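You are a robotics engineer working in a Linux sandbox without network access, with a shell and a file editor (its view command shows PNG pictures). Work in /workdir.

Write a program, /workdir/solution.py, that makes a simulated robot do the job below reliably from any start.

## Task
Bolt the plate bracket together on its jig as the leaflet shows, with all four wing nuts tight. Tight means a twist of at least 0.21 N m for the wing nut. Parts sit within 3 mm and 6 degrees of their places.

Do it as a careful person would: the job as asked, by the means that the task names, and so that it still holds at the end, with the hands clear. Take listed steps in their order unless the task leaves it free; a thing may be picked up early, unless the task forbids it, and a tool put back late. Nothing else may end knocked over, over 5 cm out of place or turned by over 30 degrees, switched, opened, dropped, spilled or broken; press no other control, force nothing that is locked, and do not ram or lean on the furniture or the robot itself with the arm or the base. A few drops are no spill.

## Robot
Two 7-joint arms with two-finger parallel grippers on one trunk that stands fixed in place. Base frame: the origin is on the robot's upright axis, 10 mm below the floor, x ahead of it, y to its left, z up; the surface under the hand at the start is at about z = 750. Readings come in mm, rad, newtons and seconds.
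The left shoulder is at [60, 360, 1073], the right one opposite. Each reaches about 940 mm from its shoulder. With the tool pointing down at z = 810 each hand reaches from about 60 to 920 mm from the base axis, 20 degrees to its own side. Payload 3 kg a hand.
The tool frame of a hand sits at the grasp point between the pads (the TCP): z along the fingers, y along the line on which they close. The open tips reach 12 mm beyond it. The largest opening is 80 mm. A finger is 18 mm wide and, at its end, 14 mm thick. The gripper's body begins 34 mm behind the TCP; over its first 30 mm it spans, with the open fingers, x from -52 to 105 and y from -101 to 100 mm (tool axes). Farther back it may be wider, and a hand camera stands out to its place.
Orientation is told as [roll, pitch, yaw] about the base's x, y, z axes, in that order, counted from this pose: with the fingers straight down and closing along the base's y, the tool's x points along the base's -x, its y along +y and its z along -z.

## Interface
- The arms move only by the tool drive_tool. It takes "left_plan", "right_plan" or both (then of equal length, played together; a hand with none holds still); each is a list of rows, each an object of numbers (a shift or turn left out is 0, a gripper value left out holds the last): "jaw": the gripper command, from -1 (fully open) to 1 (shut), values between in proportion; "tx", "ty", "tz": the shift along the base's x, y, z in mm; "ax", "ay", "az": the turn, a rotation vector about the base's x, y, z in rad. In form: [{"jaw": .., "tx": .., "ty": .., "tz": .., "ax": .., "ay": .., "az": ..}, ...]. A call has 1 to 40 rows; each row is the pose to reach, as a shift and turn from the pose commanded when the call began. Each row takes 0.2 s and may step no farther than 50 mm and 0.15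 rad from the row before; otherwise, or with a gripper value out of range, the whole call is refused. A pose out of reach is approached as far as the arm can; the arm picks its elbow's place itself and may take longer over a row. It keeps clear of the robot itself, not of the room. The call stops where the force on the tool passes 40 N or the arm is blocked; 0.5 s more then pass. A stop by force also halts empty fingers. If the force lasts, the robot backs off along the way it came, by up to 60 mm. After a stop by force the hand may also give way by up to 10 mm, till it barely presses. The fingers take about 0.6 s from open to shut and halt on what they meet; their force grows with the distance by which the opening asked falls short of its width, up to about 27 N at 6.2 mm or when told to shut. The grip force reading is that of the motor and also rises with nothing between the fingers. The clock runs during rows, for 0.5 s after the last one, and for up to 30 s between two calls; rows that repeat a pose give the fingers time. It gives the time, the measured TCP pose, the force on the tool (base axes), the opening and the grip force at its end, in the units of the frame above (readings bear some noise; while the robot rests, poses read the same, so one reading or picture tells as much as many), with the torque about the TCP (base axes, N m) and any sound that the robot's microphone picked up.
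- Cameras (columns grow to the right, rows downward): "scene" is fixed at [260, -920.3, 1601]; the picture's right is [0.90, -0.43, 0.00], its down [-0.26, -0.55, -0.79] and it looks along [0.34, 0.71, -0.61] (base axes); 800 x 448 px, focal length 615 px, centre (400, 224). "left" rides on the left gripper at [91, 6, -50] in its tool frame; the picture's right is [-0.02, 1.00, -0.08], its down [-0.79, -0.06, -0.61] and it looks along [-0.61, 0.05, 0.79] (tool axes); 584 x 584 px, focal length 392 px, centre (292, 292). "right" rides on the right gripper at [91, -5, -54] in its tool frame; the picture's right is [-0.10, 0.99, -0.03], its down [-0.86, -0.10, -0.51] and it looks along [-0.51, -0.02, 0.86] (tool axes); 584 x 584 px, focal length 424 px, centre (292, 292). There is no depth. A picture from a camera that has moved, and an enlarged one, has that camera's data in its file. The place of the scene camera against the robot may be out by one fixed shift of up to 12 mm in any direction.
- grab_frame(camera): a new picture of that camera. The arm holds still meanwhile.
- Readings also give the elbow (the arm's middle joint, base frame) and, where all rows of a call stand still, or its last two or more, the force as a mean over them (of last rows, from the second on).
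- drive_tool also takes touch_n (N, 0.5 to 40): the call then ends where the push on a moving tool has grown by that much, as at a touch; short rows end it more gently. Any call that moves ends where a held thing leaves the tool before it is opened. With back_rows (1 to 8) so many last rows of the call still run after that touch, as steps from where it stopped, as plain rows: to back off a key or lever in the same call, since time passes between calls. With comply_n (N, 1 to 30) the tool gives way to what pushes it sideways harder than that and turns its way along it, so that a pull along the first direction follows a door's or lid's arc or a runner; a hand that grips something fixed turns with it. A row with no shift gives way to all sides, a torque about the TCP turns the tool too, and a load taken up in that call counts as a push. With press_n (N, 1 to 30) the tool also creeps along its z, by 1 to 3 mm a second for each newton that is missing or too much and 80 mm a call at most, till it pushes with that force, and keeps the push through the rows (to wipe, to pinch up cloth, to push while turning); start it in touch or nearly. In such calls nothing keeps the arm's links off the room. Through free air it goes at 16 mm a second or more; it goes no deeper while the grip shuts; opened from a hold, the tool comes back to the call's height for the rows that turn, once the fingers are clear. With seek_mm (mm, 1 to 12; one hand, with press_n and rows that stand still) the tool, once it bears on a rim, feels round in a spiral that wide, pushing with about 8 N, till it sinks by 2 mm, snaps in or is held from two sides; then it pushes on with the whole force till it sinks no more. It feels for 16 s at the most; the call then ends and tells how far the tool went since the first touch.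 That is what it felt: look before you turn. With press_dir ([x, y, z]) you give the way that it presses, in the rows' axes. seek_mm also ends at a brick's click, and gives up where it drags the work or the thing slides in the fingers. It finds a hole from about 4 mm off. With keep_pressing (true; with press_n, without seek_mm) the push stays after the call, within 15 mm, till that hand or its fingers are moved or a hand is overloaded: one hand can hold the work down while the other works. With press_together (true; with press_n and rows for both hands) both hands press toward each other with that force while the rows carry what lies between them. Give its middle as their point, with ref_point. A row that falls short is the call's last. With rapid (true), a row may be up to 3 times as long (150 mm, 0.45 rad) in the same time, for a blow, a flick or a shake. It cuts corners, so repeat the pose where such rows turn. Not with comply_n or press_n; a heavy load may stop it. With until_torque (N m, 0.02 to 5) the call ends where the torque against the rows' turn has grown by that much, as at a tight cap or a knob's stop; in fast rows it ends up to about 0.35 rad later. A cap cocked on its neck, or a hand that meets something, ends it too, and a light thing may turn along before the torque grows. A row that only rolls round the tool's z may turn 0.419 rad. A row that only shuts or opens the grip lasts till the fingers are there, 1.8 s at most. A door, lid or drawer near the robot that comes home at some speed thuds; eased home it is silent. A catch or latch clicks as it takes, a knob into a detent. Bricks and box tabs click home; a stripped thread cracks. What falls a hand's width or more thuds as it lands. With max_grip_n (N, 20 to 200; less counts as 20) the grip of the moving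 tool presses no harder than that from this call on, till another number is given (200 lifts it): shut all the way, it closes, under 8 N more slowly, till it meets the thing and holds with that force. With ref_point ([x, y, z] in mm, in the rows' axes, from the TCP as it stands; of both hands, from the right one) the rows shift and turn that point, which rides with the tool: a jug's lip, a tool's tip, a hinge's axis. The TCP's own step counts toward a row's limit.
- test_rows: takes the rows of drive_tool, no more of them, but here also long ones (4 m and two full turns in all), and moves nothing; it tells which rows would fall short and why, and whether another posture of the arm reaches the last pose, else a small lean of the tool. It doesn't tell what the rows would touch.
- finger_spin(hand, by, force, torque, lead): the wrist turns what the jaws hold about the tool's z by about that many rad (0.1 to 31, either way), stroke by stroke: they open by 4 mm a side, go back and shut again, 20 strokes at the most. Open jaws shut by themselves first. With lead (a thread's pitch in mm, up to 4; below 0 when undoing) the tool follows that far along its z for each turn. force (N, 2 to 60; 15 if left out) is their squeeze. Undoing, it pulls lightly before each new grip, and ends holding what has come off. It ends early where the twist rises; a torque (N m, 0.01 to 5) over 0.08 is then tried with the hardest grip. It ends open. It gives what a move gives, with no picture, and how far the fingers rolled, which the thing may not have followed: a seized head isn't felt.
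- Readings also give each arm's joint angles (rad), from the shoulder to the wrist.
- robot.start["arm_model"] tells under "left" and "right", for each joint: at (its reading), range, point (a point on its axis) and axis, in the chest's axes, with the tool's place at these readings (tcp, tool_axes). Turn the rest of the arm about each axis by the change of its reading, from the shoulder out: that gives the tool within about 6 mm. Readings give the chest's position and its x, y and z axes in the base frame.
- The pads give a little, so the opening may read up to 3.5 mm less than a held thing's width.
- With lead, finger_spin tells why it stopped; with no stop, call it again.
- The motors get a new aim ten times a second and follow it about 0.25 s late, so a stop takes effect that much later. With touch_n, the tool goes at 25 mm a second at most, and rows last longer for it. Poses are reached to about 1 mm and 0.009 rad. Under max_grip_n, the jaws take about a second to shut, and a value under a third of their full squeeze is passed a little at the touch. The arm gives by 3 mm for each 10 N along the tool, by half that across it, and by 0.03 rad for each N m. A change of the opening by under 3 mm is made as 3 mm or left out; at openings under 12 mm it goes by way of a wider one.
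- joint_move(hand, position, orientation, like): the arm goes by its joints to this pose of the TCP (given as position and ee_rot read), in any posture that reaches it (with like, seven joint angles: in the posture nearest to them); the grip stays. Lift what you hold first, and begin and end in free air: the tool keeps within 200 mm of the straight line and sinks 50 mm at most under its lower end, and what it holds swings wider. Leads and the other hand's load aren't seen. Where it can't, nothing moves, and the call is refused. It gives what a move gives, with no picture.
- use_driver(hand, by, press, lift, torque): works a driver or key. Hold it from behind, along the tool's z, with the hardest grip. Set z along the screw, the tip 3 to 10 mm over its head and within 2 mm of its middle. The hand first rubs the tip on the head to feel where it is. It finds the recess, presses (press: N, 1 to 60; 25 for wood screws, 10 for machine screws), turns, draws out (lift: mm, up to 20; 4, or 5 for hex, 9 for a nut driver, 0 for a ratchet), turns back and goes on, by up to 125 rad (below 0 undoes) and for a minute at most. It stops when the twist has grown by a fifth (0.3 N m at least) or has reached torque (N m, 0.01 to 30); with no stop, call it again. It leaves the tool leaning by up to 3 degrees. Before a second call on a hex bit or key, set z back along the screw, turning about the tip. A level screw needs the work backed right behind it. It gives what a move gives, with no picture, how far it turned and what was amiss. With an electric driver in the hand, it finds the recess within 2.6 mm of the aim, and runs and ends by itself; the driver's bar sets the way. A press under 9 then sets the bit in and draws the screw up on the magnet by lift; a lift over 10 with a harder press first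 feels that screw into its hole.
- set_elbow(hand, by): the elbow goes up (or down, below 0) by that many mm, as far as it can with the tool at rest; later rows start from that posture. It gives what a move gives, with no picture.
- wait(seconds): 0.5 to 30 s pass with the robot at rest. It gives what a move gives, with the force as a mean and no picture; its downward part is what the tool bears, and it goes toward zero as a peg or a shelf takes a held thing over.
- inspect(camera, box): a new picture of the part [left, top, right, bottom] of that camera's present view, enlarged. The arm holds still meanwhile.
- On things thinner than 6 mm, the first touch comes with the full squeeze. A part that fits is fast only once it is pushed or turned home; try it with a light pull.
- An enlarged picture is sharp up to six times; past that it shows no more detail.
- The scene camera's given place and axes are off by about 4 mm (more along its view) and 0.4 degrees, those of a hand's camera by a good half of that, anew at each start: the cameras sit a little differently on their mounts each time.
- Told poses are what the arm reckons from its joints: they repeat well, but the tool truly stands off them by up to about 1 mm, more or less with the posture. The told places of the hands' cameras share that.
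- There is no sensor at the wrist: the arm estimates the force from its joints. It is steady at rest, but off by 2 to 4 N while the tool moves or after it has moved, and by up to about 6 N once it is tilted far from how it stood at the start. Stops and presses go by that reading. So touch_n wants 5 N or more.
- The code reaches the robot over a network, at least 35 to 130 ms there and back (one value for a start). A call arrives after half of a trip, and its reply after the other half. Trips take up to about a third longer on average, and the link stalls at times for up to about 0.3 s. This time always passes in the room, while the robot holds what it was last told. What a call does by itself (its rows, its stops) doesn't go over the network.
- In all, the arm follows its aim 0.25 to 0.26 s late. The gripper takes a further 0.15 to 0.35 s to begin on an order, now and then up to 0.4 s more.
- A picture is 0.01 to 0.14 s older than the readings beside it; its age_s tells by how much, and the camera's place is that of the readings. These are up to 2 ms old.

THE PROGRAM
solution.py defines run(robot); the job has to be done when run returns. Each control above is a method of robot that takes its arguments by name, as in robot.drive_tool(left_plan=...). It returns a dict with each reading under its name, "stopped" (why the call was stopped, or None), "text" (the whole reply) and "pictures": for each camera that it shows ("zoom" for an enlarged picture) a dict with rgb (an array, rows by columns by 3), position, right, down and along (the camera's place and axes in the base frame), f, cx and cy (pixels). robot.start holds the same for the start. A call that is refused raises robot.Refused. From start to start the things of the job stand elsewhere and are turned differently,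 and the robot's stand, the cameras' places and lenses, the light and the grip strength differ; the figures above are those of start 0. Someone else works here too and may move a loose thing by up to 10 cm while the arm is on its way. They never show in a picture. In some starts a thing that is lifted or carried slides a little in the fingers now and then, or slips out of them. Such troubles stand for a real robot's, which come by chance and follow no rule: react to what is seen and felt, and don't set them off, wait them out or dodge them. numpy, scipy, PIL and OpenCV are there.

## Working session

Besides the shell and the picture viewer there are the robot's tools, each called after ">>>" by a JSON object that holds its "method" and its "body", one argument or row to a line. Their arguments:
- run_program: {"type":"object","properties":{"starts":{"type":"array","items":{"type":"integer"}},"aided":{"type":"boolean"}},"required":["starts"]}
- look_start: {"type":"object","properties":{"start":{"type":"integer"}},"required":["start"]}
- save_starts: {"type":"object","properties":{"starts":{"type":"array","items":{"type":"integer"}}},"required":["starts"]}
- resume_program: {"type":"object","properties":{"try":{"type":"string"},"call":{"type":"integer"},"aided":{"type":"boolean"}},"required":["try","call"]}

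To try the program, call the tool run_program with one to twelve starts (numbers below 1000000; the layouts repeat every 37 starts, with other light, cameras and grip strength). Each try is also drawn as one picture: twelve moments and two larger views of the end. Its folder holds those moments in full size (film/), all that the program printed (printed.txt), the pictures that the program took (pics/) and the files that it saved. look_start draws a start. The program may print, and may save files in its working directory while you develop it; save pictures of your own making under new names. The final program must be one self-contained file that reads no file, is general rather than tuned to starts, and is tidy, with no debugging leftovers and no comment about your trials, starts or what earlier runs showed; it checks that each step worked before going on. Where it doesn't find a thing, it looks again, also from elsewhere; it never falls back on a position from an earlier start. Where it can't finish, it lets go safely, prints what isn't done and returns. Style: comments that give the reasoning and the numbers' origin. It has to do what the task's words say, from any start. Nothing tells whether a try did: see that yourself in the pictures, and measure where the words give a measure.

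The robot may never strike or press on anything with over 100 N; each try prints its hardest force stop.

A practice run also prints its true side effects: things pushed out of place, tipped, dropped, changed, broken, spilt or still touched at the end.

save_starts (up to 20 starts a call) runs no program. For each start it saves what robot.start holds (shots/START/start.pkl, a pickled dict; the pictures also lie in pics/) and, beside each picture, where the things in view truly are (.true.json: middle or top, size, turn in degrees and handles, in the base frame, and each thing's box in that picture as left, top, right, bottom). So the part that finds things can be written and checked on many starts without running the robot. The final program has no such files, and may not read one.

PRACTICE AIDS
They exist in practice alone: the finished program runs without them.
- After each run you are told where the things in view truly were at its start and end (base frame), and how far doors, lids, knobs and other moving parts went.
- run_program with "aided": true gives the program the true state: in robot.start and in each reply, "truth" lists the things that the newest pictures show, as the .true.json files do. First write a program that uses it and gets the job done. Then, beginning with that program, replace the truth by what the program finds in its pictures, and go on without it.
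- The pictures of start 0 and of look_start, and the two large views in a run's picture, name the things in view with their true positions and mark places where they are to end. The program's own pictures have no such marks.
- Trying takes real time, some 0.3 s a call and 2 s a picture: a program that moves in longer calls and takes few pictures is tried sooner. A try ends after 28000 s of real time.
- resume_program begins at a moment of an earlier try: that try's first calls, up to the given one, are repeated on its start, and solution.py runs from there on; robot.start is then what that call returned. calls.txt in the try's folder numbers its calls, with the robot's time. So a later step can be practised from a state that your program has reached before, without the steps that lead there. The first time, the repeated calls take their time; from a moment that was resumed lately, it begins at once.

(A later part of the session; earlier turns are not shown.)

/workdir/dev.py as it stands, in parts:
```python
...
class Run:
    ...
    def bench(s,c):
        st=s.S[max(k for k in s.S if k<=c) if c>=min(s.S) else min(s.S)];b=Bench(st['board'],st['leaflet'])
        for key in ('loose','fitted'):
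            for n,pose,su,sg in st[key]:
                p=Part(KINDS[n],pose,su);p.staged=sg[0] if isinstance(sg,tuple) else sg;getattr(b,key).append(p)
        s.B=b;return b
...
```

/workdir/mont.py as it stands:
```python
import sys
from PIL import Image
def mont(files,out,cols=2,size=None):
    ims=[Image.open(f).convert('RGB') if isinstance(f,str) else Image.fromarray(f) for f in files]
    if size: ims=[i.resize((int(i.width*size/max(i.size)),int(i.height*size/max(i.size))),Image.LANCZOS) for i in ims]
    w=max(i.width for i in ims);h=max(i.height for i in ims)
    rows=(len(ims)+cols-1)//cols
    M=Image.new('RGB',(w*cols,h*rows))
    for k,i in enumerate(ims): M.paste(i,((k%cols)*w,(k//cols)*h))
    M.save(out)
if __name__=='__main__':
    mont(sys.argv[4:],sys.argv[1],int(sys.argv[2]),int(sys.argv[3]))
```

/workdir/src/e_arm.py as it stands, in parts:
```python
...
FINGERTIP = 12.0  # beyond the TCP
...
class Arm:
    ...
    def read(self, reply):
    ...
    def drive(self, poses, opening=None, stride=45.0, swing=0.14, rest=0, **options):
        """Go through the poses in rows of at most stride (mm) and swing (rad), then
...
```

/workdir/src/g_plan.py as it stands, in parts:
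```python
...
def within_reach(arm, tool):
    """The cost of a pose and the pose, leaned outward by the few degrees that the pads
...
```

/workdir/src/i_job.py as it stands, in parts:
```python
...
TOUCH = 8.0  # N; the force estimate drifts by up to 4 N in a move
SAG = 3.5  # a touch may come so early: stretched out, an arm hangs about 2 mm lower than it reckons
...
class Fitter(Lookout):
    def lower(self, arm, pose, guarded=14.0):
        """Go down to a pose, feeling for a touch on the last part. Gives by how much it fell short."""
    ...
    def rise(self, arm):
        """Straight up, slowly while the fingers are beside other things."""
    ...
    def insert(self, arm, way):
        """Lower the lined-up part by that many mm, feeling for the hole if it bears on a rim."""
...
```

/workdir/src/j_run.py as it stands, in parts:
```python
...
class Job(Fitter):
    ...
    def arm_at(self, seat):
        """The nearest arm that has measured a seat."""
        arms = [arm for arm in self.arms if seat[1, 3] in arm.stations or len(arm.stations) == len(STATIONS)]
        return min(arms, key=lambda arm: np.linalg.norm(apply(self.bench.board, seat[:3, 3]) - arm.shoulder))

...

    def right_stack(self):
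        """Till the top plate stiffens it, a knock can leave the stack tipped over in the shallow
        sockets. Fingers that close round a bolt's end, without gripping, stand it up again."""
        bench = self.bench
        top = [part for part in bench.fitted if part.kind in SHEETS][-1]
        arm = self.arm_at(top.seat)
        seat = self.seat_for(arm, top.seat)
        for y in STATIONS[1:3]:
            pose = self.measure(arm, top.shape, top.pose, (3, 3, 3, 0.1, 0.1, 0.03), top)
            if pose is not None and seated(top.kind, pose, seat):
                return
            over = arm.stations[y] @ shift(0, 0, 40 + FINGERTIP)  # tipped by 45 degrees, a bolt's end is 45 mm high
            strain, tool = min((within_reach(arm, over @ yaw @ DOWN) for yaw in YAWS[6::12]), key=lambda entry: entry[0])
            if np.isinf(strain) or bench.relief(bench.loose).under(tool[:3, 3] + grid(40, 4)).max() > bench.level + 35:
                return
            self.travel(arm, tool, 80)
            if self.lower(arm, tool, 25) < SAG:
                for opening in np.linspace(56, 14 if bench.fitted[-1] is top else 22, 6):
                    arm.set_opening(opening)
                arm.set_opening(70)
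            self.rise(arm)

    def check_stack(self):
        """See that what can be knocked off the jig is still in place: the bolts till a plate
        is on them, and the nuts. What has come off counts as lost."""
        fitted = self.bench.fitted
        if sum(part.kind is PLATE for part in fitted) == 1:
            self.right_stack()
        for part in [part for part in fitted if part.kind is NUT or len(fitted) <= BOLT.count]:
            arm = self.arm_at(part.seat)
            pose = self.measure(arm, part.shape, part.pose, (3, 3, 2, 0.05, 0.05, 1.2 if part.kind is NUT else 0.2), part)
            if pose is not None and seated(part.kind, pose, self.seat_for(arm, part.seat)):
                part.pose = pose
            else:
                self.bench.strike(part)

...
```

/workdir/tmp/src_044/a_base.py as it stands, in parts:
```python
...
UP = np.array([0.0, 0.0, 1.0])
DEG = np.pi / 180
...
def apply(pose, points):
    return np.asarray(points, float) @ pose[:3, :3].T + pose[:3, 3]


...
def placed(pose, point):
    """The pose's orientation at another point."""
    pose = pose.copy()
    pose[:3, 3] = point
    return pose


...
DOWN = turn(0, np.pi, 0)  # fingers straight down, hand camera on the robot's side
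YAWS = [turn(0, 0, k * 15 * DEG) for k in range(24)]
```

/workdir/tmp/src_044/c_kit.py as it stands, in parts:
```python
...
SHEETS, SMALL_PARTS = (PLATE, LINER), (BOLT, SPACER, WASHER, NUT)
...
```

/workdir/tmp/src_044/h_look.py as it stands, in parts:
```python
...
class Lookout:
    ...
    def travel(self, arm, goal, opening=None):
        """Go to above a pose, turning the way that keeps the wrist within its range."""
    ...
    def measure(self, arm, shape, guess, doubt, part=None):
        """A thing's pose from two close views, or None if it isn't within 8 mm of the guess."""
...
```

```bash
cd /workdir && cat src/h_look.py
```

```text
# ---------------------------------------------------------------------------
# Moving about and looking. One arm works while the other waits aside.
# ---------------------------------------------------------------------------

class Lookout:
    def __init__(self, robot):
        self.arms = [Arm(robot, "left"), Arm(robot, "right")]
        self.out = set(self.arms)  # the arms that aren't parked
        self.rounds = 0
        # Until the jig is found, only the table's height is known (the task gives it to 10 mm).
        self.bench = Bench(shift(700, 0, 765), shift(1000, 0, 765))

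    def nearest_arm(self, point):
        return min(self.arms, key=lambda arm: np.linalg.norm(point - arm.shoulder) - 150 * (arm in self.out))

    def aloft(self, arm, pose):
        """The pose, raised till the hand and its load clear all things by 6 mm."""
        relief = arm.skyline if arm.load else self.bench.overhead
        return shift(0, 0, max(0, 6 - relief.clearance(apply(pose, arm.outline()), 10))) @ pose

    def travel(self, arm, goal, opening=None):
        """Go to above a pose, turning the way that keeps the wrist within its range."""
        for other in self.out - {arm}:
            self.park(other)
        self.cruise(arm, goal, opening)
        if not arm.reached(arm.aim) or arm.twisted:
            self.park(arm)
            self.cruise(arm, goal, opening)
            if not arm.reached(arm.aim):
                raise Setback(f"the {arm.side} arm fell short of a pose")

    def cruise(self, arm, goal, opening=None):
        def leg(start, end):  # each a point, a lean and a roll
            way = end - start
            swing = np.linalg.norm(way[3:] + (0, 0, 0, arm.bearing(end[:3]) - arm.bearing(start[:3])))
            rows = int(1 + max(np.linalg.norm(way[:3]) / 40, swing / 0.125))
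            poses = [arm.posed(step[:3], step[3:6], step[6]) for step in np.linspace(start, end, 2 * rows + 1)]
            # The arm cuts corners, so it rises a row and a half ahead of what it has to clear.
            lifts = maximum_filter1d([(self.aloft(arm, pose) - pose)[2, 3] for pose in poses], 7)
            ending = [self.aloft(arm, poses[-1])] if lifts[-1] > 0.5 else []
            return [shift(0, 0, lift) @ pose for lift, pose in zip(lifts[::2], poses[::2])] + ending

        self.out.add(arm)
        here, there = (np.r_[self.aloft(arm, pose)[:3, 3], np.append(*arm.attitude(pose))] for pose in (arm.aim, goal))
        path = leg(here, there)
        if not all(np.isfinite(arm.strain(pose)) for pose in path[1:-1]):  # it may be easier to stand the hand up midway
            midway = (here + there) / 2 * (1, 1, 1, 0, 0, 0, 1)
            path = min(path, leg(here, midway) + leg(midway, there)[1:],
                       key=lambda poses: sum(np.isinf(arm.strain(pose)) for pose in poses))
        if stopped := arm.drive(path, opening, rest=2):
            raise Setback(f"the {arm.side} arm was stopped on its way: {stopped}")

    def park(self, arm):
        """Go aside and up. There a twisted arm has room to swing back."""
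        x, y, _ = arm.shoulder
        pose = arm.posed(np.array([x + 380, 1.6 * y, self.bench.level + 260]))
        self.cruise(arm, pose)
        if not arm.reached(pose):  # caught at its joints' limits, it comes free only in small steps of the joints
            for joints in np.linspace(arm.joints, arm.easy_posture, 8)[1:]:
                arm.swing(self.aloft(arm, arm.tool_at(joints)), joints)
            self.cruise(arm, pose)
        if not arm.reached(pose):
            raise Setback(f"the {arm.side} arm can't be brought aside")
        if abs(arm.joints[2]) > 0.8:
            arm.swing(pose, arm.easy_posture)
        self.out.discard(arm)

    def viewpoints(self, arm, point, depth, leans=(0, 15, 30), angles=(15, 30, 42)):
        """Poses of the tool, with costs, whose camera sees a point that lies the depth
        beyond the TCP. The tool leans outward; the angles are those of the line of sight."""
        eye, found = arm.mount[:3, 3], []
        for lean, roll, angle in itertools.product(leans, YAWS[::2], angles):
            pose = (shift(point) @ turn(0, 0, arm.bearing(point)) @ turn(0, -lean * DEG, 0) @ roll @ DOWN
                    @ shift((depth - eye[2]) * np.tan(angle * DEG) - eye[0], 0, -depth))
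            cost = arm.strain(pose) + abs(lean) / 50
            if np.isfinite(cost) and self.aloft(arm, pose)[2, 3] < pose[2, 3] + 1:
                found.append((cost, pose))
        return found

    def go_to_see(self, arm, points, depth, earlier=(), part=None, **limits):
        """Go where the camera has the points in free sight, from another side than the earlier eyes."""
        middle = np.mean(points, 0)
        things = [(shape, inverse(pose)) for shape, pose in self.bench.things(self.bench.parts(without=part))
                  if np.linalg.norm(apply(pose, shape.middle) - middle) < shape.radius + 50]
        things.append((BOARD, inverse(self.bench.board)))

        def drawback(option):
            cost, pose = option
            eye = apply(pose, arm.mount[:3, 3])
            sight = unit(eye - middle)
            hidden = np.any([shape.hides(apply(back, points), apply(back, eye)) for shape, back in things], 0)
            apart = min([np.arccos(min(1, sight @ unit(other - middle))) for other in earlier], default=np.pi)
            return (cost + arm.effort(pose) / 4 + 6 * hidden.mean() + np.interp(sight[2], (0.5, 0.8), (2, 0))
                    + np.interp(apart / DEG, (0, 25, 40), (6, 1, 0)))

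        options = self.viewpoints(arm, middle, depth, **limits) or self.viewpoints(arm, middle, 2 * depth, **limits)
        if not options:
            raise Setback(f"the {arm.side} camera can't be brought to see a place")
        self.travel(arm, min(options, key=drawback)[1], None if arm.load else 70)

    def close_up(self, arm, points, margin, part=None):
        """An enlarged picture that knows which of the fitted bolts and nuts block it."""
        view = arm.look(points, margin)
        view.screens += [(other.shape, other.pose) for other in self.bench.fitted
                         if other.kind in (BOLT, NUT) and other is not part]
        return view

    def measure(self, arm, shape, guess, doubt, part=None):
        """A thing's pose from two close views, or None if it isn't within 8 mm of the guess."""
        eyes, good = [], []
        while len(good) < 2:
            if len(eyes) == len(good) + 2 + bool(good):
                return None
            middle = apply(guess, shape.middle)
            # One view leaves the distance open: the next is searched along that line of sight.
            earlier = good[0].eye if good else part and part.eye
            shifts = [] if good else [grid(8, 0.8)]
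            if earlier is not None:
                shifts.append(np.outer(np.arange(-25, 25, 0.5), unit(earlier - middle)))
            self.go_to_see(arm, (apply(guess, shape.corners[::4]) + middle) / 2 + 2 * UP, 95 + shape.radius, eyes, part)
            views = good + [self.close_up(arm, apply(guess, shape.corners), 16, part)]
            eyes.append(views[-1].eye)
            guesses = [about(middle, turn(0, 0, share * doubt[5] + end)) @ guess for share in (0, -0.5, 0.5, -1, 1)
                       for end in (0, np.pi)[:1 + shape.ragged(guess)]]  # a bolt's ends are easily mistaken
            leeway = np.multiply(doubt, (1, 1, 1 if good else 0.3, 1, 1, 1))
            pose, support = search(views, shape, guesses, np.vstack(shifts), leeway)
            if part and 0.25 < support < SURE:
                spans = (0.15,) if part.kind.rests_level(guess) and support > SEEN else (0.5, 0.15)
                pose, support = tumble(views, shape, pose, leeway, spans)
            if support > SEEN and views[-1].support(shape, pose) > SEEN:
                guess, good = pose, views
        return fit(good, shape, guess, doubt, 1)[0]

    def locate(self, arm, part):
        """Measure where a loose part lies. If it is gone, it is struck off the list."""
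        lean = 0.03 if tilt(part.pose) < 3 * DEG else 0.2
        doubt = (3, 3, 3, lean, lean, 0.03 if part.kind in SHEETS else 0.2)
        pose, part.eye = self.measure(arm, part.shape, part.pose, doubt, part), None
        if pose is None or not self.bench.settle(part, pose):
            self.bench.strike(part)
            raise Setback(f"no {part.kind.name} is where one was seen")

    def calibrate(self, arm, shape, guess):
        """Correct the camera's mount by six views of a landmark; gives the middle of its top."""
        point = apply(guess, shape.middle)
        options = [pose for cost, pose in self.viewpoints(arm, point, 120, (-25, -10, 5, 20, 35)) if cost < 1.4]

        def difference(one, other):  # leans count most: only they show the error along the tool
            return (np.linalg.norm(one[:3, 0] - other[:3, 0]) + 2.5 * np.linalg.norm(one[:3, 2] - other[:3, 2])
                    + np.linalg.norm(apply(inverse(one), point) - apply(inverse(other), point)) / 200)

        chosen = sorted(options, key=arm.effort)[:1]
        while 0 < len(chosen) < 6:
            chosen.append(max(options, key=lambda pose: min(difference(pose, other) for other in chosen)))
        views, sightings = [], []
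        for pose in sorted(chosen, key=lambda pose: arm.attitude(pose)[1]):
            self.travel(arm, pose, 70)
            view = arm.look(point, 34)
            pose, support = search([view], shape, [guess], grid(20, 0.8), (5, 5, 2, 0.001, 0.001, 0.03))
            if support > SEEN:
                views.append(view)
                sightings.append(pose)
        if len(views) < 4:
            raise Setback(f"the {arm.side} camera didn't find its landmark")
        correction, point, misses = calibrate(views, shape, sightings)
        if np.median(np.abs(misses)) > 0.3:
            raise Setback(f"the {arm.side} camera's views of its landmark disagree")
        arm.correction = arm.correction @ correction
        return point

    def find_jig(self, arm):
        """The board's rough pose, looked for all over the table and from several places."""
        doubt = (8, 8, 4, 0.002, 0.002, 0.1)
        for x, y in ((540, 150), (540, -50), (540, 350), (440, 150), (680, 150)):
            self.travel(arm, shift(x, y, self.bench.level + 320) @ DOWN, 80)
            view = arm.look((x + 200, y, self.bench.level), 1000)
            guesses = [shift(x + 180, y, z) @ turn(0, 0, yaw * DEG) for yaw in range(-16, 17, 2) for z in (742, 756)]
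            pose, support = search([view], JIG, guesses, grid(260, 4), doubt, 3, 6)
            if support > 0.6:
                return pose
        raise Setback("the jig wasn't found")

    def find_bench(self):
        """Find the board and the leaflet, calibrate both cameras and measure the sockets."""
        left, right = self.arms
        board = self.find_jig(left)
        self.bench = Bench(board, board @ shift(110, 0, TABLE))  # the leaflet at its nearest: at the board's edge
        socket = shift(0, min(STATIONS, key=lambda y: np.linalg.norm(apply(board, (0, y, 0)) - left.shoulder)), 0)
        board[:3, 3] += self.calibrate(left, SOCKET, board @ socket) - apply(board @ socket, SOCKET_TOP * UP)
        for y in (0, 100, -60):
            self.travel(left, board @ shift(-140, y, 330) @ turn(0, -8 * DEG, 0) @ DOWN, 80)
            view = left.look(apply(board, (150, 0, 0)), 1000)
            board, _ = fit([view], JIG, board, (2, 2, 0.05, 1e-5, 1e-5, 0.1), 3)
            guesses = [board @ shift(200, 0, TABLE) @ turn(0, 0, yaw * DEG) for yaw in np.arange(-30, 30, 1.5)]
            pose, support = search([view], LEAFLET, guesses, grid(150, 3), (8, 8, 1, 0.002, 0.002, 0.1), 3)
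            self.bench = Bench(board, pose if support > SEEN else board @ shift(110, 0, TABLE))
            if support > SEEN:
                break
        self.measure_sockets(left)
        self.survey(SHEETS, apply(board, (0, 250, 0)))
        self.calibrate(right, WOOD_RING, board @ WOOD_RINGS[-1])
        self.measure_sockets(right)

    def measure_sockets(self, arm):
        """Each arm misjudges its pose by up to 1 mm, so each measures the sockets that it can reach."""
        for y in STATIONS:
            guess = self.bench.board @ shift(0, y, 0)
            distances = {other: np.linalg.norm((guess[:3, 3] - other.shoulder)[:2]) for other in self.arms}
            if arm.side == "left" or distances[arm] <= max(790, min(distances.values())):
                arm.stations[y] = self.measure(arm, SOCKET, guess, (3, 3, 1, 1e-5, 1e-5, 0.003))
                if arm.stations[y] is None:
                    raise Setback("a socket wasn't found")
        self.go_to_see(arm, apply(self.bench.board, JIG.corners[4:8]), 290, angles=(24,))
        arm.overview = arm.aim
        arm.jig_seen = self.see_jig(arm)

    def see_jig(self, arm):
        """The jig's pose from the arm's overview; the last one seen, if too much of it is covered."""
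        board = self.bench.board
        view = arm.look(board[:3, 3], 200)
        view.screens += [(part.shape, part.pose) for part in self.bench.parts()]
        for reach, yaws in ((6, (0,)), (110, range(-20, 21, 2))):
            pose, support = search([view], JIG, [board @ turn(0, 0, yaw * DEG) for yaw in yaws], grid(reach, 2),
                                   (5, 5, 4, 1e-5, 1e-5, 0.05), 2)
            if support > 0.6:  # the lens errs by up to 1 %, which the fit takes for distance
                return placed(pose, view.on_level(view.project(pose[:3, 3]), self.bench.level))
        if arm.jig_seen is None:
            raise Setback("the jig wasn't seen")
        return arm.jig_seen

    def check_jig(self, arm):
        """The board lies loose on the table, and a finger that catches on it moves it. Follow any
        move that is more than the 1 mm by which the arm's posture alone can change the view."""
        self.travel(arm, arm.overview, 70)
        motion = self.see_jig(arm) @ inverse(arm.jig_seen)
        corners = apply(self.bench.board, JIG.corners)
        if np.linalg.norm(apply(motion, corners) - corners, axis=1).max() > 1.5:
            self.bench.lay_board(motion @ self.bench.board)
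            for part in self.bench.parts():
                part.pose = motion @ part.pose
            for each in self.arms:
                each.jig_seen = motion @ each.jig_seen
                each.stations = {y: motion @ pose for y, pose in each.stations.items()}

    def survey(self, kinds, near):
        """Look over the board and the table round it, tile by tile outward from a point,
        till no part of these kinds is missing. Each survey looks from another side."""
        self.rounds += 1
        bench, small = self.bench, kinds is SMALL_PARTS
        half = 75 if small else 150
        middles = ([(x, y, 0) for x in (-190, -45, 100) for y in np.arange(-504, 505, 144)] if small
                   else [(-70, y, 0) for y in (250, 0, -250)])
        middles.sort(key=lambda middle: np.linalg.norm(apply(bench.board, middle) - near) + 500 * (abs(middle[1]) > 400))
        examined = []
        for middle in middles:
            if not bench.missing(kinds):
                return
            tile = apply(bench.board, middle + grid(half, half))
            arm = self.nearest_arm(tile[4])
            aside = tile[4] + (turn(0, 0, 2.4 * (self.rounds - 1)) @ (150, 0, 250, 0))[:3]
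            try:
                self.go_to_see(arm, tile + 30 * UP, 240 if small else 340, [aside], angles=(24,))
            except Setback:
                continue
            view = arm.look(tile, 15 if small else 50)
            for part in self.examine(arm, view, examined) if small else self.sheets_in(view, tile[4]):
                with contextlib.suppress(Setback):
                    self.locate(arm, part)

    def sheets_in(self, view, place):
        """Note the plates and the liner in a view. Gives the doubtful ones."""
        doubtful = []
        while self.bench.missing(SHEETS) and (part := self.bench.identify_sheet(view, place)):
            self.bench.loose.append(part)
            doubtful += [] if part.certain else [part]
        return doubtful

    def examine(self, arm, view, examined):
        """Note the washers on the pegs, and enlarge each other place that may hold a part. Gives the doubtful ones."""
        bench, doubtful = self.bench, []
        for peg in PEGS if bench.missing([WASHER]) else ():
            guess = bench.board @ peg @ shift(0, 0, PEG_TOP)
            if view.shows(apply(guess, WASHER.shape.corners)).all():
                part = Part(WASHER, *search([view], WASHER.shape, [guess], grid(4, 1), (3, 3, 0.5, 0.01, 0.01, 0.01)), view.eye)
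                if part.support > SEEN:
                    bench.add(part)
        kinds = [kind for kind in SMALL_PARTS if sum(part.kind is kind for part in bench.fitted) < kind.count]
        while (doubtful or bench.missing(kinds)) and (place := bench.clue(view, examined)) is not None:
            examined.append(place)
            close_up = self.close_up(arm, place, 40)
            if part := bench.identify(close_up, place, kinds):
                bench.add(part)
                if not part.certain and part in bench.loose:
                    doubtful.append(part)
        return doubtful
```

```bash
cd /workdir && cat ed.py && cat > tmp/e.py <<'E'
import sys; sys.path.insert(0,'/workdir')
import re
p='/workdir/src/j_run.py'
s=open(p).read()
a=s.index('    def right_stack(self):'); b=s.index('    def check_stack(self):')
s=s[:a]+'''    def right_stack(self):
        """Till the top plate stiffens it, a knock can leave the stack tipped over in the shallow
        sockets. The shut fingers then bring its raised edge down again."""
        top = [part for part in self.bench.fitted if part.kind in SHEETS][-1]
        arm = self.arm_at(top.seat)
        pose = self.measure(arm, top.shape, top.pose, (3, 3, 3, 0.1, 0.1, 0.03), top)
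        if pose is None or abs(pose[2, 0]) < np.sin(10 * DEG):
            return
        edge = np.sign(pose[2, 0]) * top.shape.corners[:, 0].max(), 0, top.kind.height
        raised, level = (apply(each, edge) + FINGERTIP * UP for each in (pose, top.pose))
        tools = [within_reach(arm, placed(self.bench.board @ yaw @ DOWN, raised)) for yaw in YAWS[::12]]
        tool = min(tools, key=lambda entry: entry[0])[1]
        self.travel(arm, tool, 0)
        if self.lower(arm, tool) < SAG:
            arm.drive([placed(tool, level + 4 * UP)], stride=2, rest=1, touch_n=TOUCH)  # the rest it falls
        self.rise(arm)

'''+s[b:]
open(p,'w').write(s)
E
python3 tmp/e.py && ./build.sh 044_start195 302 && cat src/g_plan.py
```

```text
def rep(f,*pairs):
    f='/workdir/'+(f if '.' in f else 'src/'+f+'.py');s=open(f).read()
    for a,b in zip(pairs[::2],pairs[1::2]):
        assert s.count(a)==1,(s.count(a),a)
        s=s.replace(a,b)
    open(f,'w').write(s)
def cut(f,a,b,new):
    """replace from a up to (not including) b"""
    f='/workdir/'+(f if '.' in f else 'src/'+f+'.py');s=open(f).read()
    assert s.count(a)==1,(s.count(a),a)
    i=s.index(a);j=s.index(b,i+1) if b else len(s)
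    open(f,'w').write(s[:i]+new+s[j:])
2296 solution.py
# ---------------------------------------------------------------------------
# Choosing how to take a part and where to put it. Costs are 0 for what is
# easy and grow by about 1 with each thing that is close to failing.
# ---------------------------------------------------------------------------

FIT, STAND, SHIFT = "fit", "stand up", "shift"
WING_EDGES = np.array([(15.0, 0, 9.2), (7.7, 0, 13.4)])  # facing points on the two long edges of a wing
WING_PADS = np.array([3.0, 0, 5.2])  # from there to the pads' middles, so that they clear the hub by 3 mm
PLAY = 4.0  # between each open finger and the part
DODGES = ([(0, 0, 0)], [(0, 0, 8), (0, 0, 13), (0, 0, 18), (0, 0, 24)],  # tried in turn; see grips
          list(itertools.product((-7, -4, 4, 7), (0,), (0, 18))), list(itertools.product((-3, 0, 3), (-14, 14), (0, 18))))
LEANS = [np.eye(4)] + [turn(yaw[:3, 0] * lean * DEG) for lean in (15, 30) for yaw in YAWS[::6]]
Pinch = collections.namedtuple("Pinch", "ends bite leans uses risk pads", defaults=[0, 0])
Grip = collections.namedtuple("Grip", "cost arm tool width opening uses")
Move = collections.namedtuple("Move", "cost part grip use")
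Nudge = collections.namedtuple("Nudge", "arm tool way press")


def pinches(part):
    """The ways to take a part: the two points that the pads meet, how far past them the
    fingertips should reach, the leans (degrees) about that line, what it is good for, a
    cost for its risk, and how far from those points the pads' middles are to be."""
    kind, pose = part.kind, part.pose
    wide = (0, 6, -6, 13, -13, 22, -22, 32, -32)

    def across(z, width, direction):
        return apply(pose, (0, 0, z)) + np.outer((-0.5, 0.5), width * direction)

    if kind in SHEETS:
        edges = across(kind.height / 2, 56, pose[:3, 0])
        faces = across(kind.height / 2, kind.height, pose[:3, 2]) + 21 * np.sign(pose[2, 0]) * pose[:3, 0]  # if on edge
        return [Pinch(ends + along * pose[:3, 1], 7 if kind is PLATE else 4, wide[:5],
                      (SHIFT,) if along or ends is faces else (FIT, SHIFT))
                for along in range(-88, 89, 22) for ends in (edges, faces)]
    if kind is NUT:
        tips, hub = across(11.8, 32.2, pose[:3, 0]), Pinch(across(4, 13, pose[:3, 1]), 3, wide, (SHIFT,))
        if part.upright:
            return [Pinch(tips, 7, (0,), (FIT, SHIFT)), Pinch(tips, 7, wide[1:], (SHIFT,)), hub]
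        # On its hub's side a nut rolls till one tip touches the board, and that tip may slip under
        # the finger. The raised wing, taken across its nearly parallel edges, is the safer hold.
        risk = 3 if abs(pose[2, 2]) < 0.3 else 0
        found = [Pinch(tips, 14, (0,), (STAND,), risk), Pinch(tips, 7, wide, (SHIFT,), risk), hub]
        for side in (1, -1):
            wing = pose @ np.diag([side, side, 1, 1])
            edges = Pinch(apply(wing, WING_EDGES), 7, (0, -8, -14), (STAND, SHIFT), 2 * (wing[2, 0] < -0.1),
                          wing[:3, :3] @ WING_PADS)
            found += [edges, edges._replace(leans=wide[3:], uses=(SHIFT,)),
                      Pinch(across(8.2, 16.5, pose[:3, 2]) + 7 * wing[:3, 0], 6, wide, (SHIFT,), 1)]
        return found
    if part.upright:
        z, width, bite = {BOLT: (32, 6, 7), SPACER: (10, 18, 6), WASHER: (0.8, 18, 3)}[kind]
        return [Pinch(across(z, width, yaw[:3, 0]), bite, wide, (FIT, SHIFT)) for yaw in YAWS[:12]]
    side = unit(np.cross(pose[:3, 2], UP))
    if kind is BOLT:
        return [Pinch(across(28, 6, side), 6, (-24, -28, -32), (STAND,))] + [
            Pinch(across(z, width, direction), 5, wide, (SHIFT,)) for z, width, direction
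            in ((18, 6, side), (30, 6, side), (2, 11.5, side), (BOLT_LENGTH / 2, BOLT_LENGTH, pose[:3, 2]))]
    return [Pinch(across(8, 18, side), 7, wide, (STAND, SHIFT)), Pinch(across(8, 16, pose[:3, 2]), 5, wide, (SHIFT,))]


def crowding(relief, tool, fingers):
    """The cost of how near the hand comes to other things."""
    gap = relief.clearance(apply(tool, BODY_SKIN), 6)
    if gap < 2:
        return np.inf
    return np.interp(gap, (2, 10), (1, 0)) + 0.4 * sum(relief.clearance(fingers, margin) < -1 for margin in (3, 6))


def within_reach(arm, tool):
    """The cost of a pose and the pose, leaned outward by the few degrees that the pads
    forgive if the arm can't take it otherwise."""
    for lean in range(8):
        axis = np.cross(unit((tool[:3, 3] - arm.shoulder) * (1, 1, 0)), UP)
        pose = about(tool[:3, 3], turn(axis * lean * DEG)) @ tool if lean else tool
        strain = arm.strain(pose)
        if np.isfinite(strain) or not 760 < np.linalg.norm((tool[:3, 3] - arm.shoulder)[:2]) < 960:
            break
    return strain + 0.5 * lean, pose


def grips(part, arms, relief, dodges, wanted=(FIT, STAND, SHIFT)):
    """The grips in which the arms can take a part, the best first. To get at a part that lies
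    against or across something, a dodge moves the pads sideways (mm), turns them (degrees),
    or cants the hand along with the part's slope (by up to so many degrees)."""
    found = []
    for pinch, flip, play, dodge in itertools.product(pinches(part), (1, -1), (PLAY, PLAY / 2), dodges):
        offset, skew, cant = np.multiply(dodge, (1, DEG, DEG))
        line = flip * (pinch.ends[1] - pinch.ends[0])
        slope = np.arcsin(unit(line)[2])
        cant = np.clip(slope, -cant, cant)
        if abs(slope - cant) > 32 * DEG:  # steeper than friction holds
            continue
        width = np.linalg.norm(line) * np.cos(slope - cant)
        depth = pinch.bite + width / 2 * np.tan(abs(slope - cant)) - FINGERTIP
        # Openings under 14 mm can't be set directly, and a sheet's face may slant between the fingers.
        opening = max(30 if part.kind in SHEETS else 14, round(width + 2 * play))
        sweep = np.vstack([finger_skin(round(width)), finger_skin(opening)])
        square = shift(pinch.ends.mean(0) + pinch.pads) @ turn(0, 0, heading(line) + skew - np.pi / 2) @ turn(cant, 0, 0)
        # Stood up the other way round, a part would tip the camera into the board.
        backward = part.kind is not SPACER and square[:3, 0] @ part.pose[:3, 2] > 0.2
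        uses = [use for use in pinch.uses if use in wanted and (use == SHIFT or not any(dodge))
                and not (use == STAND and backward)]
        for lean, arm in itertools.product(pinch.leans if uses else (), arms):
            # On a leaning pad the low corner reaches deepest; what is stood up sticks out foot first.
            aside = 0 if part.upright else 4 if lean < -15 else -4 if lean > 15 or pinch.uses == (STAND,) else 0
            strain, tool = within_reach(arm, square @ turn(0, lean * DEG, 0) @ DOWN @ shift(offset - aside, 0, depth))
            if np.isinf(strain):
                continue
            # The fingertips may just touch what the part lies on.
            tool[2, 3] += max(0, -0.8 - relief.clearance(apply(tool, sweep), round(play / 2)))
            ends = apply(inverse(tool), pinch.ends)
            bite = min(FINGERTIP - ends[:, 2].max(), ends[:, 2].min() - PAD_TOP - 2, PAD - np.abs(ends[:, 0]).max())
            if bite < 0.7:
                continue
            cost = (pinch.risk + strain + crowding(relief, tool, apply(tool, sweep)) + np.interp(bite, (0.7, 3), (1.5, 0))
                    + np.interp(abs(slope - cant) / DEG, (20, 32), (0, 4))
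                    + (PLAY - play) / 2 + (abs(lean) / 20 if part.upright or STAND not in pinch.uses else 0)
                    + np.interp(np.linalg.norm(pinch.ends.mean(0) - part.middle), (20, 90), (0, 2))
                    + sum(np.linalg.norm(tool - failed) < 3 and tool[:3, 0] @ failed[:3, 0] > 0.9
                          for failed in part.failed_grips) ** 2)
            if np.isfinite(cost):
                found.append(Grip(cost, arm, tool, width, opening, uses))
    return sorted(found, key=lambda grip: grip.cost)


class Planner:
    """Plans for one part, whose seat is a pose in the board's frame."""

    def __init__(self, bench, arms, part, seat, others=None):
        self.bench, self.arms, self.part, self.seat = bench, arms, part, seat
        self.relief = bench.relief(bench.parts(without=part) if others is None else others)

    def spots(self):
        """Free places to set the part down, with costs, for an arm that can then fit it."""
        board, kind = self.bench.board, self.part.kind
        goal = apply(board, self.seat[:3, 3])
        fitter = min(self.arms, key=lambda arm: np.linalg.norm(goal - arm.shoulder))
        if kind is WASHER:  # on a rest its rim stands free for the fingers
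            points, radii = [apply(board @ rest, (x, 0, REST_TOP)) for rest in RESTS for x in (-10, 10)], (12, 30)
        else:
            points, radii = apply(board, grid(380, 20)), (22, 44)
        free = self.relief.heights < points[0][2] + 0.5
        if kind is not WASHER:
            free &= self.relief.heights > self.bench.level - 0.5
        room = cv2.distanceTransform(free.astype(np.uint8), cv2.DIST_L2, 3)
        spots = []
        for point in points:
            radius = room[tuple((point[:2] - Relief.CORNER).astype(int))]
            cost = np.interp(radius, radii, (2, 0), left=np.inf) + within_reach(fitter, fitter.posed(point))[0]
            if np.isfinite(cost):
                spots.append((cost + np.linalg.norm(point - (goal + self.part.middle) / 2) / 500, point))
        return sorted(spots, key=lambda spot: spot[0])

    def fittings(self, arm, hold):
        """Poses of the tool that bring the part onto its seat; a nut with the wrist wound back for a long turn."""
        kind, seat = self.part.kind, self.bench.board @ self.seat
        if kind is NUT:
            return [(0, seat @ turn(0, 0, arm.wound_back - arm.attitude(seat @ inverse(hold))[1]) @ inverse(hold))]
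        return [(0, seat @ yaw @ inverse(hold)) for yaw in YAWS[::24 // kind.fold]]

    def set_downs(self, arm, tool, hold, use):
        """Poses of the tool that set the part down: level as it was taken, or tipped about
        the fingers' line toward upright. The hand's body stops that tipping near 55 degrees;
        the part falls the rest of the way by itself, if it is well short of the angle at
        which it would topple back: 47 degrees for a nut or spacer, 18 for a bolt."""
        kind = self.part.kind
        if kind in SHEETS:
            poses = [self.bench.board @ cradle @ yaw for cradle in CRADLES for yaw in YAWS[::12]]
            slant = rotvec(aligning(-hold[2, :3], UP))  # in the fingers; the hand may have no room to level all of it
            return [(2 * share, shift(0, 0, 0.5 + 24 * share * np.linalg.norm(slant)) @ pose @ turn(share * slant) @ inverse(hold))
                    for share in (0, 0.3, 0.6) for pose in poses if self.relief.clearance(apply(pose, SHEET_FACE), 6) > -1]
        tips = [(1, np.eye(4))]
        if self.part.upright:
            tips.append((0, aligning((tool @ hold)[:3, 2], UP)))
        if use == STAND:
            axis = (tool @ hold)[:3, 2] * (np.sign(hold[0, 2]) if kind is SPACER else 1)
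            whole = np.arctan2(abs(np.cross(axis, UP) @ tool[:3, 1]), axis[2])
            most = (9 if kind is BOLT else 38) * DEG
            tips = [turn(tool[:3, 1] * (whole - short)) for short in np.linspace(0.2, 1, 9) * most]
            shares = [np.arccos(tip[2, :3] @ axis) / most for tip in tips]
            tips = [(3 * share ** 3, tip) for share, tip in zip(shares, tips) if 0.35 < share < 1.01]
            # From upside down a nut takes several goes, by way of the other attitudes in which it rests.
            tips += [(2 + steady, turn(tool[:3, 1] * (whole - steady - 4 * DEG)))
                     for steady in set(kind.steady_tilts) if 0 < steady < np.arccos(axis[2]) - 20 * DEG]
        options = []
        for extra, tip in tips:
            for yaw in YAWS[::2]:
                pose = kind.resting(yaw @ tip @ tool @ hold)
                # Lying with its foot away from the robot, a part is easiest to stand up.
                askew = 0 if use == STAND or self.part.upright else 1 + pose[0, 2]
                options.append((extra + askew, pose @ inverse(hold)))
        least = 60 if use == SHIFT and self.part.staged else 0  # where it lies now has proved no good
        spots = [(cost, point) for cost, point in self.spots if np.linalg.norm((point - arm.shoulder)[:2]) < 810
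                 and np.linalg.norm(point - self.part.middle) > least][:60]
        return ((cost + extra, shift(point + 0.5 * UP) @ pose) for (cost, point), (extra, pose)
                in sorted(itertools.product(spots, options), key=lambda pair: pair[0][0] + pair[1][0]))

    def release(self, grip, hold, use, bound=np.inf):
        """The cost and the tool's pose of the best place to let go, if it costs less than the bound."""
        if use == FIT and self.seat[1, 3] not in grip.arm.stations and len(grip.arm.stations) < len(STATIONS):
            return np.inf, None
        sweep = np.vstack([finger_skin(round(grip.width)), finger_skin(round(grip.width + 2 * PLAY))])
        best = np.inf, None
        for cost, tool in self.fittings(grip.arm, hold) if use == FIT else self.set_downs(grip.arm, grip.tool, hold, use):
            if cost > min(bound, best[0]) - 0.1:
                break
            strain, tool = within_reach(grip.arm, tool) if use == FIT else (grip.arm.strain(tool), tool)
            if cost + strain >= min(bound, best[0]):
                continue
            fall = max(0, 0.5 - self.relief.clearance(apply(tool, sweep), 1))
            if fall > 5:
                continue
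            tool = shift(0, 0, fall) @ tool
            swing = abs(grip.arm.attitude(tool)[1] - grip.arm.attitude(grip.tool)[1])
            cost += strain + fall / 5 + swing / 20 + crowding(self.relief, tool, apply(tool, sweep))
            if cost < min(bound, best[0]) and use == SHIFT and self.part.kind is BOLT and not self.part.upright:
                # To stand a bolt up the hand leans, and its camera then needs room low over the board.
                cost += 3 * (not grips(Part(BOLT, tool @ hold, 1), self.arms, self.relief, DODGES[0], [STAND]))
            if cost < min(bound, best[0]):
                best = cost, tool
        return best

    def move(self, arms, uses):
        """The best next move with the part: the one that gets on with the job, unless
        setting it down at a better place first makes that much easier."""
        part, best = self.part, Move(np.inf, self.part, None, None)
        for dodges in DODGES:
            options = grips(part, arms, self.relief, dodges, uses)
            for use, grip in itertools.product(uses, options):
                detour = 0 if use != SHIFT else 20 if part.staged else 3
                if use in grip.uses and detour + grip.cost < best.cost - 0.3:
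                    hold = inverse(grip.tool) @ part.pose
                    cost = detour + grip.cost + self.release(grip, hold, use, best.cost - detour - grip.cost)[0]
                    if cost < best.cost:
                        best = Move(cost, part, grip, use)
            if best.cost < 7:
                break
        return best

    def slides(self, least):
        """Free paths on which the part can slide: first the shortest ones to where it can be taken, then the longest."""
        part, paths = self.part, []
        points = apply(part.pose, part.shape.points[::3])
        for length, yaw in itertools.product((20, 40, 70, 110), YAWS[::6 if part.kind in SHEETS else 2]):
            way = (turn(0, 0, heading(part.pose[:3, 1])) @ yaw)[:3, 0] * length
            path = np.linspace(0 * way, way, 1 + length // 3)
            # It may graze things by 2 mm, and go on lying under what it lies under now.
            beneath = np.min([self.relief.under(points + path[:, None] + aside) for aside in ring(2.5, 0, 4)], 0)
            sunk = points[:, 2] + 2 < beneath
            if np.mean(sunk & ~sunk[0], 1).max() < 0.01 and self.bench.on_table(points + way).all():
                pose = shift(path[-3]) @ part.pose  # the fingers start a little behind it
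                moved = Part(part.kind, self.relief.laid(pose) if part.kind in SHEETS else pose, part.support)
                costs = [grip.cost for grip in grips(moved, self.arms, self.relief, DODGES[0] + DODGES[1])]
                from_jig = np.linalg.norm(moved.middle - self.bench.board[:3, 3])
                paths.append((min(costs) + length / 30 if costs and length >= least else 30 - (length + from_jig) / 60, path))
        return [path for _, path in sorted(paths, key=lambda entry: entry[0])]

    def pushes(self, own, path):
        """Poses of the shut fingers squarely behind the part, as low as the path allows."""
        part, ahead = self.part, turn(0, 0, heading(path[-1]))
        for lean, aside, yaw in itertools.product(LEANS, (0, 3, -3, 6, -6, 9, -9), YAWS[::6]):
            tool = shift(part.middle + aside * ahead[:3, 1]) @ lean @ ahead @ yaw @ DOWN
            tool[:2, 3] -= FINGERTIP * tool[:2, 2]
            while own.clearance(apply(tool, SHUT_TIPS), 4) < 0:
                tool = shift(-ahead[:3, 0]) @ tool
            tool[2, 3] += 0.3 - self.relief.clearance(np.vstack(apply(tool, finger_skin(0)) + path[:, None]), 2)
            tips = apply(tool, SHUT_TIPS)
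            if np.percentile(own.under(tips + 14 * ahead[:3, 0]) - tips[:, 2], 90) > 2.5:
                yield tool, None

    def drags(self, own):
        """Poses of the shut fingers on top of the part, those that bear nearest to its middle first.
        Not for what may lie on the stack: 1 N on its edge tips it."""
        part, asides, found = self.part, grid(24, 2), []
        for lean, yaw in itertools.product(LEANS, YAWS) if own.heights.max() < self.bench.level + SOCKET_TOP else ():
            tool = placed(self.bench.board, part.middle) @ lean @ yaw @ DOWN @ shift(0, 0, -FINGERTIP)
            tips, fingers = (apply(tool, points) + asides[:, None] for points in (SHUT_TIPS, finger_skin(0)))
            sunk = own.under(tips) - tips[..., 2]
            lifts = sunk.max(1)
            borne = sunk > lifts[:, None] - 0.5
            free = (borne.sum(1) > 1) & (lifts > (self.relief.under(fingers, 2) - fingers[..., 2]).max(1) + 0.5)
            contacts = np.mean(tips - part.middle, 1, where=borne[..., None])
            costs = np.where(free, np.hypot(*contacts.T[:2]) + np.hypot(*asides.T[:2]) / 5 + 10 * tilt(lean), np.inf)
            if free.any():
                found.append((costs.min(), shift((asides + np.outer(lifts, UP))[costs.argmin()]) @ tool))
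        return [(tool, 5) for _, tool in sorted(found, key=lambda entry: entry[0])]

    def nudge(self, least):
        """Where the fingers can't get round the part, a push or a drag that touches nothing else."""
        own, fingers = Relief(0, [(self.part.shape, self.part.pose)]), finger_skin(0)
        drags = self.drags(own)
        for path in self.slides(least):
            for tool, press in itertools.chain(self.pushes(own, path), drags):
                poses = [shift(step) @ tool for step in path]
                arm = min(self.arms, key=lambda arm: arm.strain(poses[0]) + arm.strain(poses[-1]))
                if all(arm.strain(pose) + crowding(self.relief, pose, apply(pose, fingers)) < 3
                       and self.relief.clearance(apply(pose, fingers), 2) > 0 for pose in poses):
                    return Nudge(arm, tool, path[-1], press)
        return None
```

>>> {"method": "resume_program", "body": {
  "try": "044_start195",
  "call": 302,
  "aided": true
}}

```text
start 195: the program ran to its end; ended at 1304 s after 162 calls; force stops 0; side effects: none; picture: runs/047_start195/film.png
truly, at the start (base frame, mm): slim bracket plate middle [609.0, 149.0, 760.0], turned 87.0 degrees; grey felt liner middle [710.0, 348.0, 761.0], turned 155.0 degrees; slim bracket plate middle [722.0, 453.0, 760.0], turned 167.0 degrees; long bolt middle [541.0, 79.0, 764.0], turned -51.0 degrees; white spacer middle [823.0, -151.0, 753.0], turned 63.0 degrees; wide washer middle [650.0, -24.0, 756.0], turned 69.0 degrees; long bolt middle [770.0, -63.0, 764.0], turned -179.0 degrees; white spacer middle [818.0, -203.0, 753.0], turned -117.0 degrees; wide washer middle [648.0, -81.0, 756.0], turned 104.0 degrees; long bolt middle [667.0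, 32.0, 764.0], turned -121.0 degrees; white spacer middle [829.0, 154.0, 753.0], turned 4.0 degrees; wide washer middle [645.0, -139.0, 756.0], turned 99.0 degrees; long bolt middle [693.0, -61.0, 764.0], turned -32.0 degrees; white spacer middle [601.0, -238.0, 753.0], turned 82.0 degrees; wide washer middle [642.0, -197.0, 756.0], turned 90.0 degrees; wing nut middle [521.0, -120.0, 751.0], turned -12.0 degrees
truly, at the end (base frame, mm): slim bracket plate middle [737.0, 139.0, 772.0], turned 88.0 degrees; grey felt liner middle [744.0, 143.0, 791.0], turned 87.0 degrees; slim bracket plate middle [722.0, 453.0, 760.0], turned 167.0 degrees; white spacer middle [823.0, -151.0, 753.0], turned 63.0 degrees; wide washer middle [650.0, -24.0, 756.0], turned 69.0 degrees; long bolt middle [733.0, 226.0, 776.0], turned 127.0 degrees; white spacer middle [818.0, -203.0, 753.0], turned -117.0 degrees; wide washer middle [648.0, -81.0, 756.0], turned 104.0 degrees; white spacer middle [830.0, 154.0, 753.0], turned 4.0 degrees; wide washer middle [645.0, -139.0, 756.0], turned 99.0 degrees; long bolt middle [731.0, 166.0, 776.0], turned -52.0 degrees; white spacer middle [601.0, -238.0, 753.0], turned 82.0 degrees; wide washer middle [642.0, -197.0, 756.0], turned 90.0 degrees; wing nut middle [523.0, -120.0, 751.0], turned -12.0 degrees; wing nut middle [847.0, -56.0, 743.0], turned -71.0 degrees; wing nut middle [535.0, 117.0, 751.0], turned -131.0 degrees
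[462] Not finished: too many tries have failed. Parts still to fit: {'liner': 1, 'spacer': 4, 'plate': 1, 'washer': 4, 'wing nut': 4}. Wing nuts tight: 0 of 4.
[464] fitted 5 real 822 MB 331
```

```bash
cd /workdir && W=150 ./lg 047 195 300 400 | head -70; ./tr 047 195 312 322; ls runs/047_start195 | tr '\n' ' '
```

```text
306 see_jig -> left [0.2 -1.1 0. ] t0.0 y0.1 [0.69]
309 see_jig -> right [-0.5 0.5 -0. ] t0.0 y0.1 [0.92]
309 check_stack 
314 measure -> left [-6.1 -3.0 27.31] t35.0 y-0.4 [0.68]
317 lower -> 0.0 L [15.0 -3.2 57.82] lean0 roll15
319 choose liner [0. 24.6]
319 move -> fit liner at [-24.9 162.8 11.49] t1.2 y53.1 cost 1.2 grip 0.4 L [-24.9 162.8 21.62] lean0 roll-35
323 measure -> left [-24.8 162.8 12.46] t1.9 y53.2 [0.82]
323 move -> fit liner at [-24.8 162.8 11.07] t1.9 y53.2 cost 1.3 grip 0.4 L [-24.7 162.8 21.21] lean0 roll-35
327 lower -> -0.2 L [-24.7 162.8 21.21] lean0 roll-35
330 pick -> w 55.4 hold [0.2 -0.0 9.88]
332 check_hold -> [0.0 -0.1 -0.96] [-0.2 0.3 0.26] [0.68]
333 line_up -> part at [-1.0 -0.1 58.36] t0.2 y0.1 [0.68]
334 . {'touch_n': 8.0} F [-0.5, -0.3, 0.7] T [-0.26, -0.07, 0.0] w 55.4 at [-0.2 -0.3 52.18] ['stopped in row 8 (left hand): the force on the tool cha
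335 . {'touch_n': 8.0} F [0.3, 2.5, 1.6] T [-0.45, -0.01, -0.02] w 55.4 at [0.2 -0.2 52.08] ['stopped in row 3 (left hand): the force on the tool chan
335 lower -> 14.0 L [-0.9 -0.2 38.02] lean2 roll-75
338 fit -> ['[-1.1 -0.2 25.61] t0.4 y-2.3'] [0.03]
338 choose liner [0. 24.6]
342 measure -> left None [0.46]
342 !! Trying again: no liner is where one was seen.
345 see_jig -> left [0.2 -1.1 0. ] t0.0 y0.1 [0.53]
345 survey 
351 survey -> ['liner']
351 survey 
351 survey -> ['liner']
351 choose liner [0. 24.6]
351 !! Trying again: no liner was found that can be taken.
354 see_jig -> left [0.2 -1.1 0. ] t0.0 y0.1 [0.55]
354 survey 
360 survey -> ['liner']
360 survey 
360 survey -> ['liner']
360 choose liner [0. 24.6]
360 !! Trying again: no liner was found that can be taken.
363 see_jig -> left [0.2 -1.1 0. ] t0.0 y0.1 [0.57]
363 survey 
365 identify_sheet -> liner [95.6 -29.3 17.7 ] t62.6 y-40.8 0.53
369 measure -> left None [0.22]
373 survey -> ['liner']
373 survey 
373 survey -> ['liner']
373 choose liner [0. 24.6]
373 !! Trying again: no liner was found that can be taken.
376 see_jig -> left [0.2 -1.1 0. ] t0.0 y0.1 [0.54]
376 survey 
382 survey -> ['liner']
382 survey 
382 survey -> ['liner']
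382 choose liner [0. 24.6]
382 !! Trying again: no liner was found that can be taken.
385 see_jig -> left [0.2 -1.1 0. ] t0.0 y0.1 [0.56]
385 survey 
391 survey -> ['liner']
391 survey 
391 survey -> ['liner']
391 choose liner [0. 24.6]
391 !! Trying again: no liner was found that can be taken.
394 see_jig -> left [0.2 -1.1 0. ] t0.0 y0.1 [0.55]
394 survey 
400 survey -> ['liner']
400 survey 
400 survey -> ['liner']
400 choose liner [0. 24.6]
400 !! Trying again: no liner was found that can be taken.
313 609.1 l at [-40.7 -30.3 231.7] r64 err [-0.9 -0. 0.3] [-0.1 -0.1 -0.1] F [-0.8 0.7 0.4] -0.01 w 69.9 
315 614.5 l at [16. -3.1 91. ] r15 err [-0.9 -0. 0. ] [-0.1 0.4 -0.1] F [0.2 0. -0.1] 0.01 w 0.0 
316 615.5 l at [15.3 -2.7 71.7] r15 err [-0.2 -0.5 0.1] [-0.1 0.4 -0.1] F [-1.9 1.3 0.1] -0.13 w 0.0 
317 617.0 l at [15.4 -3.2 57.9] r15 err [-0.3 0.1 -0.1] [-0.1 0.4 -0.1] F [-0.8 2.4 -0.3] 0.19 w 0.0 
318 620.0 l at [27.9 -0.1 41.2] r14 err [-0.2 -0. 0.3] [-0.1 0.3 -0.1] F [-1.3 0.9 1.2] 0.12 w 0.0 
319 621.7 l at [28.2 0.2 90.7] r14 err [-0.6 -0.3 0.3] [-0.2 0.4 -0.1] F [-2. 1.5 -1.3] -0.11 w 0.0 
320 625.0 l at [-4. 169.2 216.6] r0 err [-0.2 -0. 0.3] [0.1 0.2 -0.1] F [0.2 0.4 0.1] 0.06 w 70.2 
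322 629.8 l at [-4.4 213.6 216.6] r-124 err [-0.1 0.2 0.7] [0.1 0.2 -0. ] F [-0.7 1. 0.3] 0.06 w 70.2 
calls.txt d0306.jpg d0309.jpg d0312.jpg d0314.jpg d0321.jpg d0323.jpg d0325.jpg d0332.jpg d0338.jpg d0340.jpg d0342.jpg d0345.jpg d0347.jpg d0349.jpg d0351.jpg d0354.jpg d0356.jpg d0358.jpg d0360.jpg d0363.jpg d0365.jpg d0367.jpg d0369.jpg d0371.jpg d0373.jpg d0376.jpg d0378.jpg d0380.jpg d0382.jpg d0385.jpg d0387.jpg d0389.jpg d0391.jpg d0394.jpg d0396.jpg d0398.jpg d0400.jpg d0403.jpg d0405.jpg d0407.jpg d0409.jpg d0412.jpg d0414.jpg d0416.jpg d0418.jpg d0420.jpg d0422.jpg d0425.jpg d0427.jpg d0429.jpg d0431.jpg d0433.jpg d0435.jpg d0438.jpg d0440.jpg d0442.jpg d0444.jpg d0447.jpg d0449.jpg d0451.jpg d0453.jpg d0456.jpg d0458.jpg d0460.jpg d0462.jpg film film.png log.txt pics printed.txt solution.py states.pkl trace.txt 
```

```bash
cd /workdir && R=runs/047_start195; python3 mont.py tmp/m.png 3 450 $R/d0321.jpg $R/d0323.jpg $R/d0332.jpg $R/d0338.jpg $R/d0340.jpg $R/d0342.jpg
```

```text
(no output)
```

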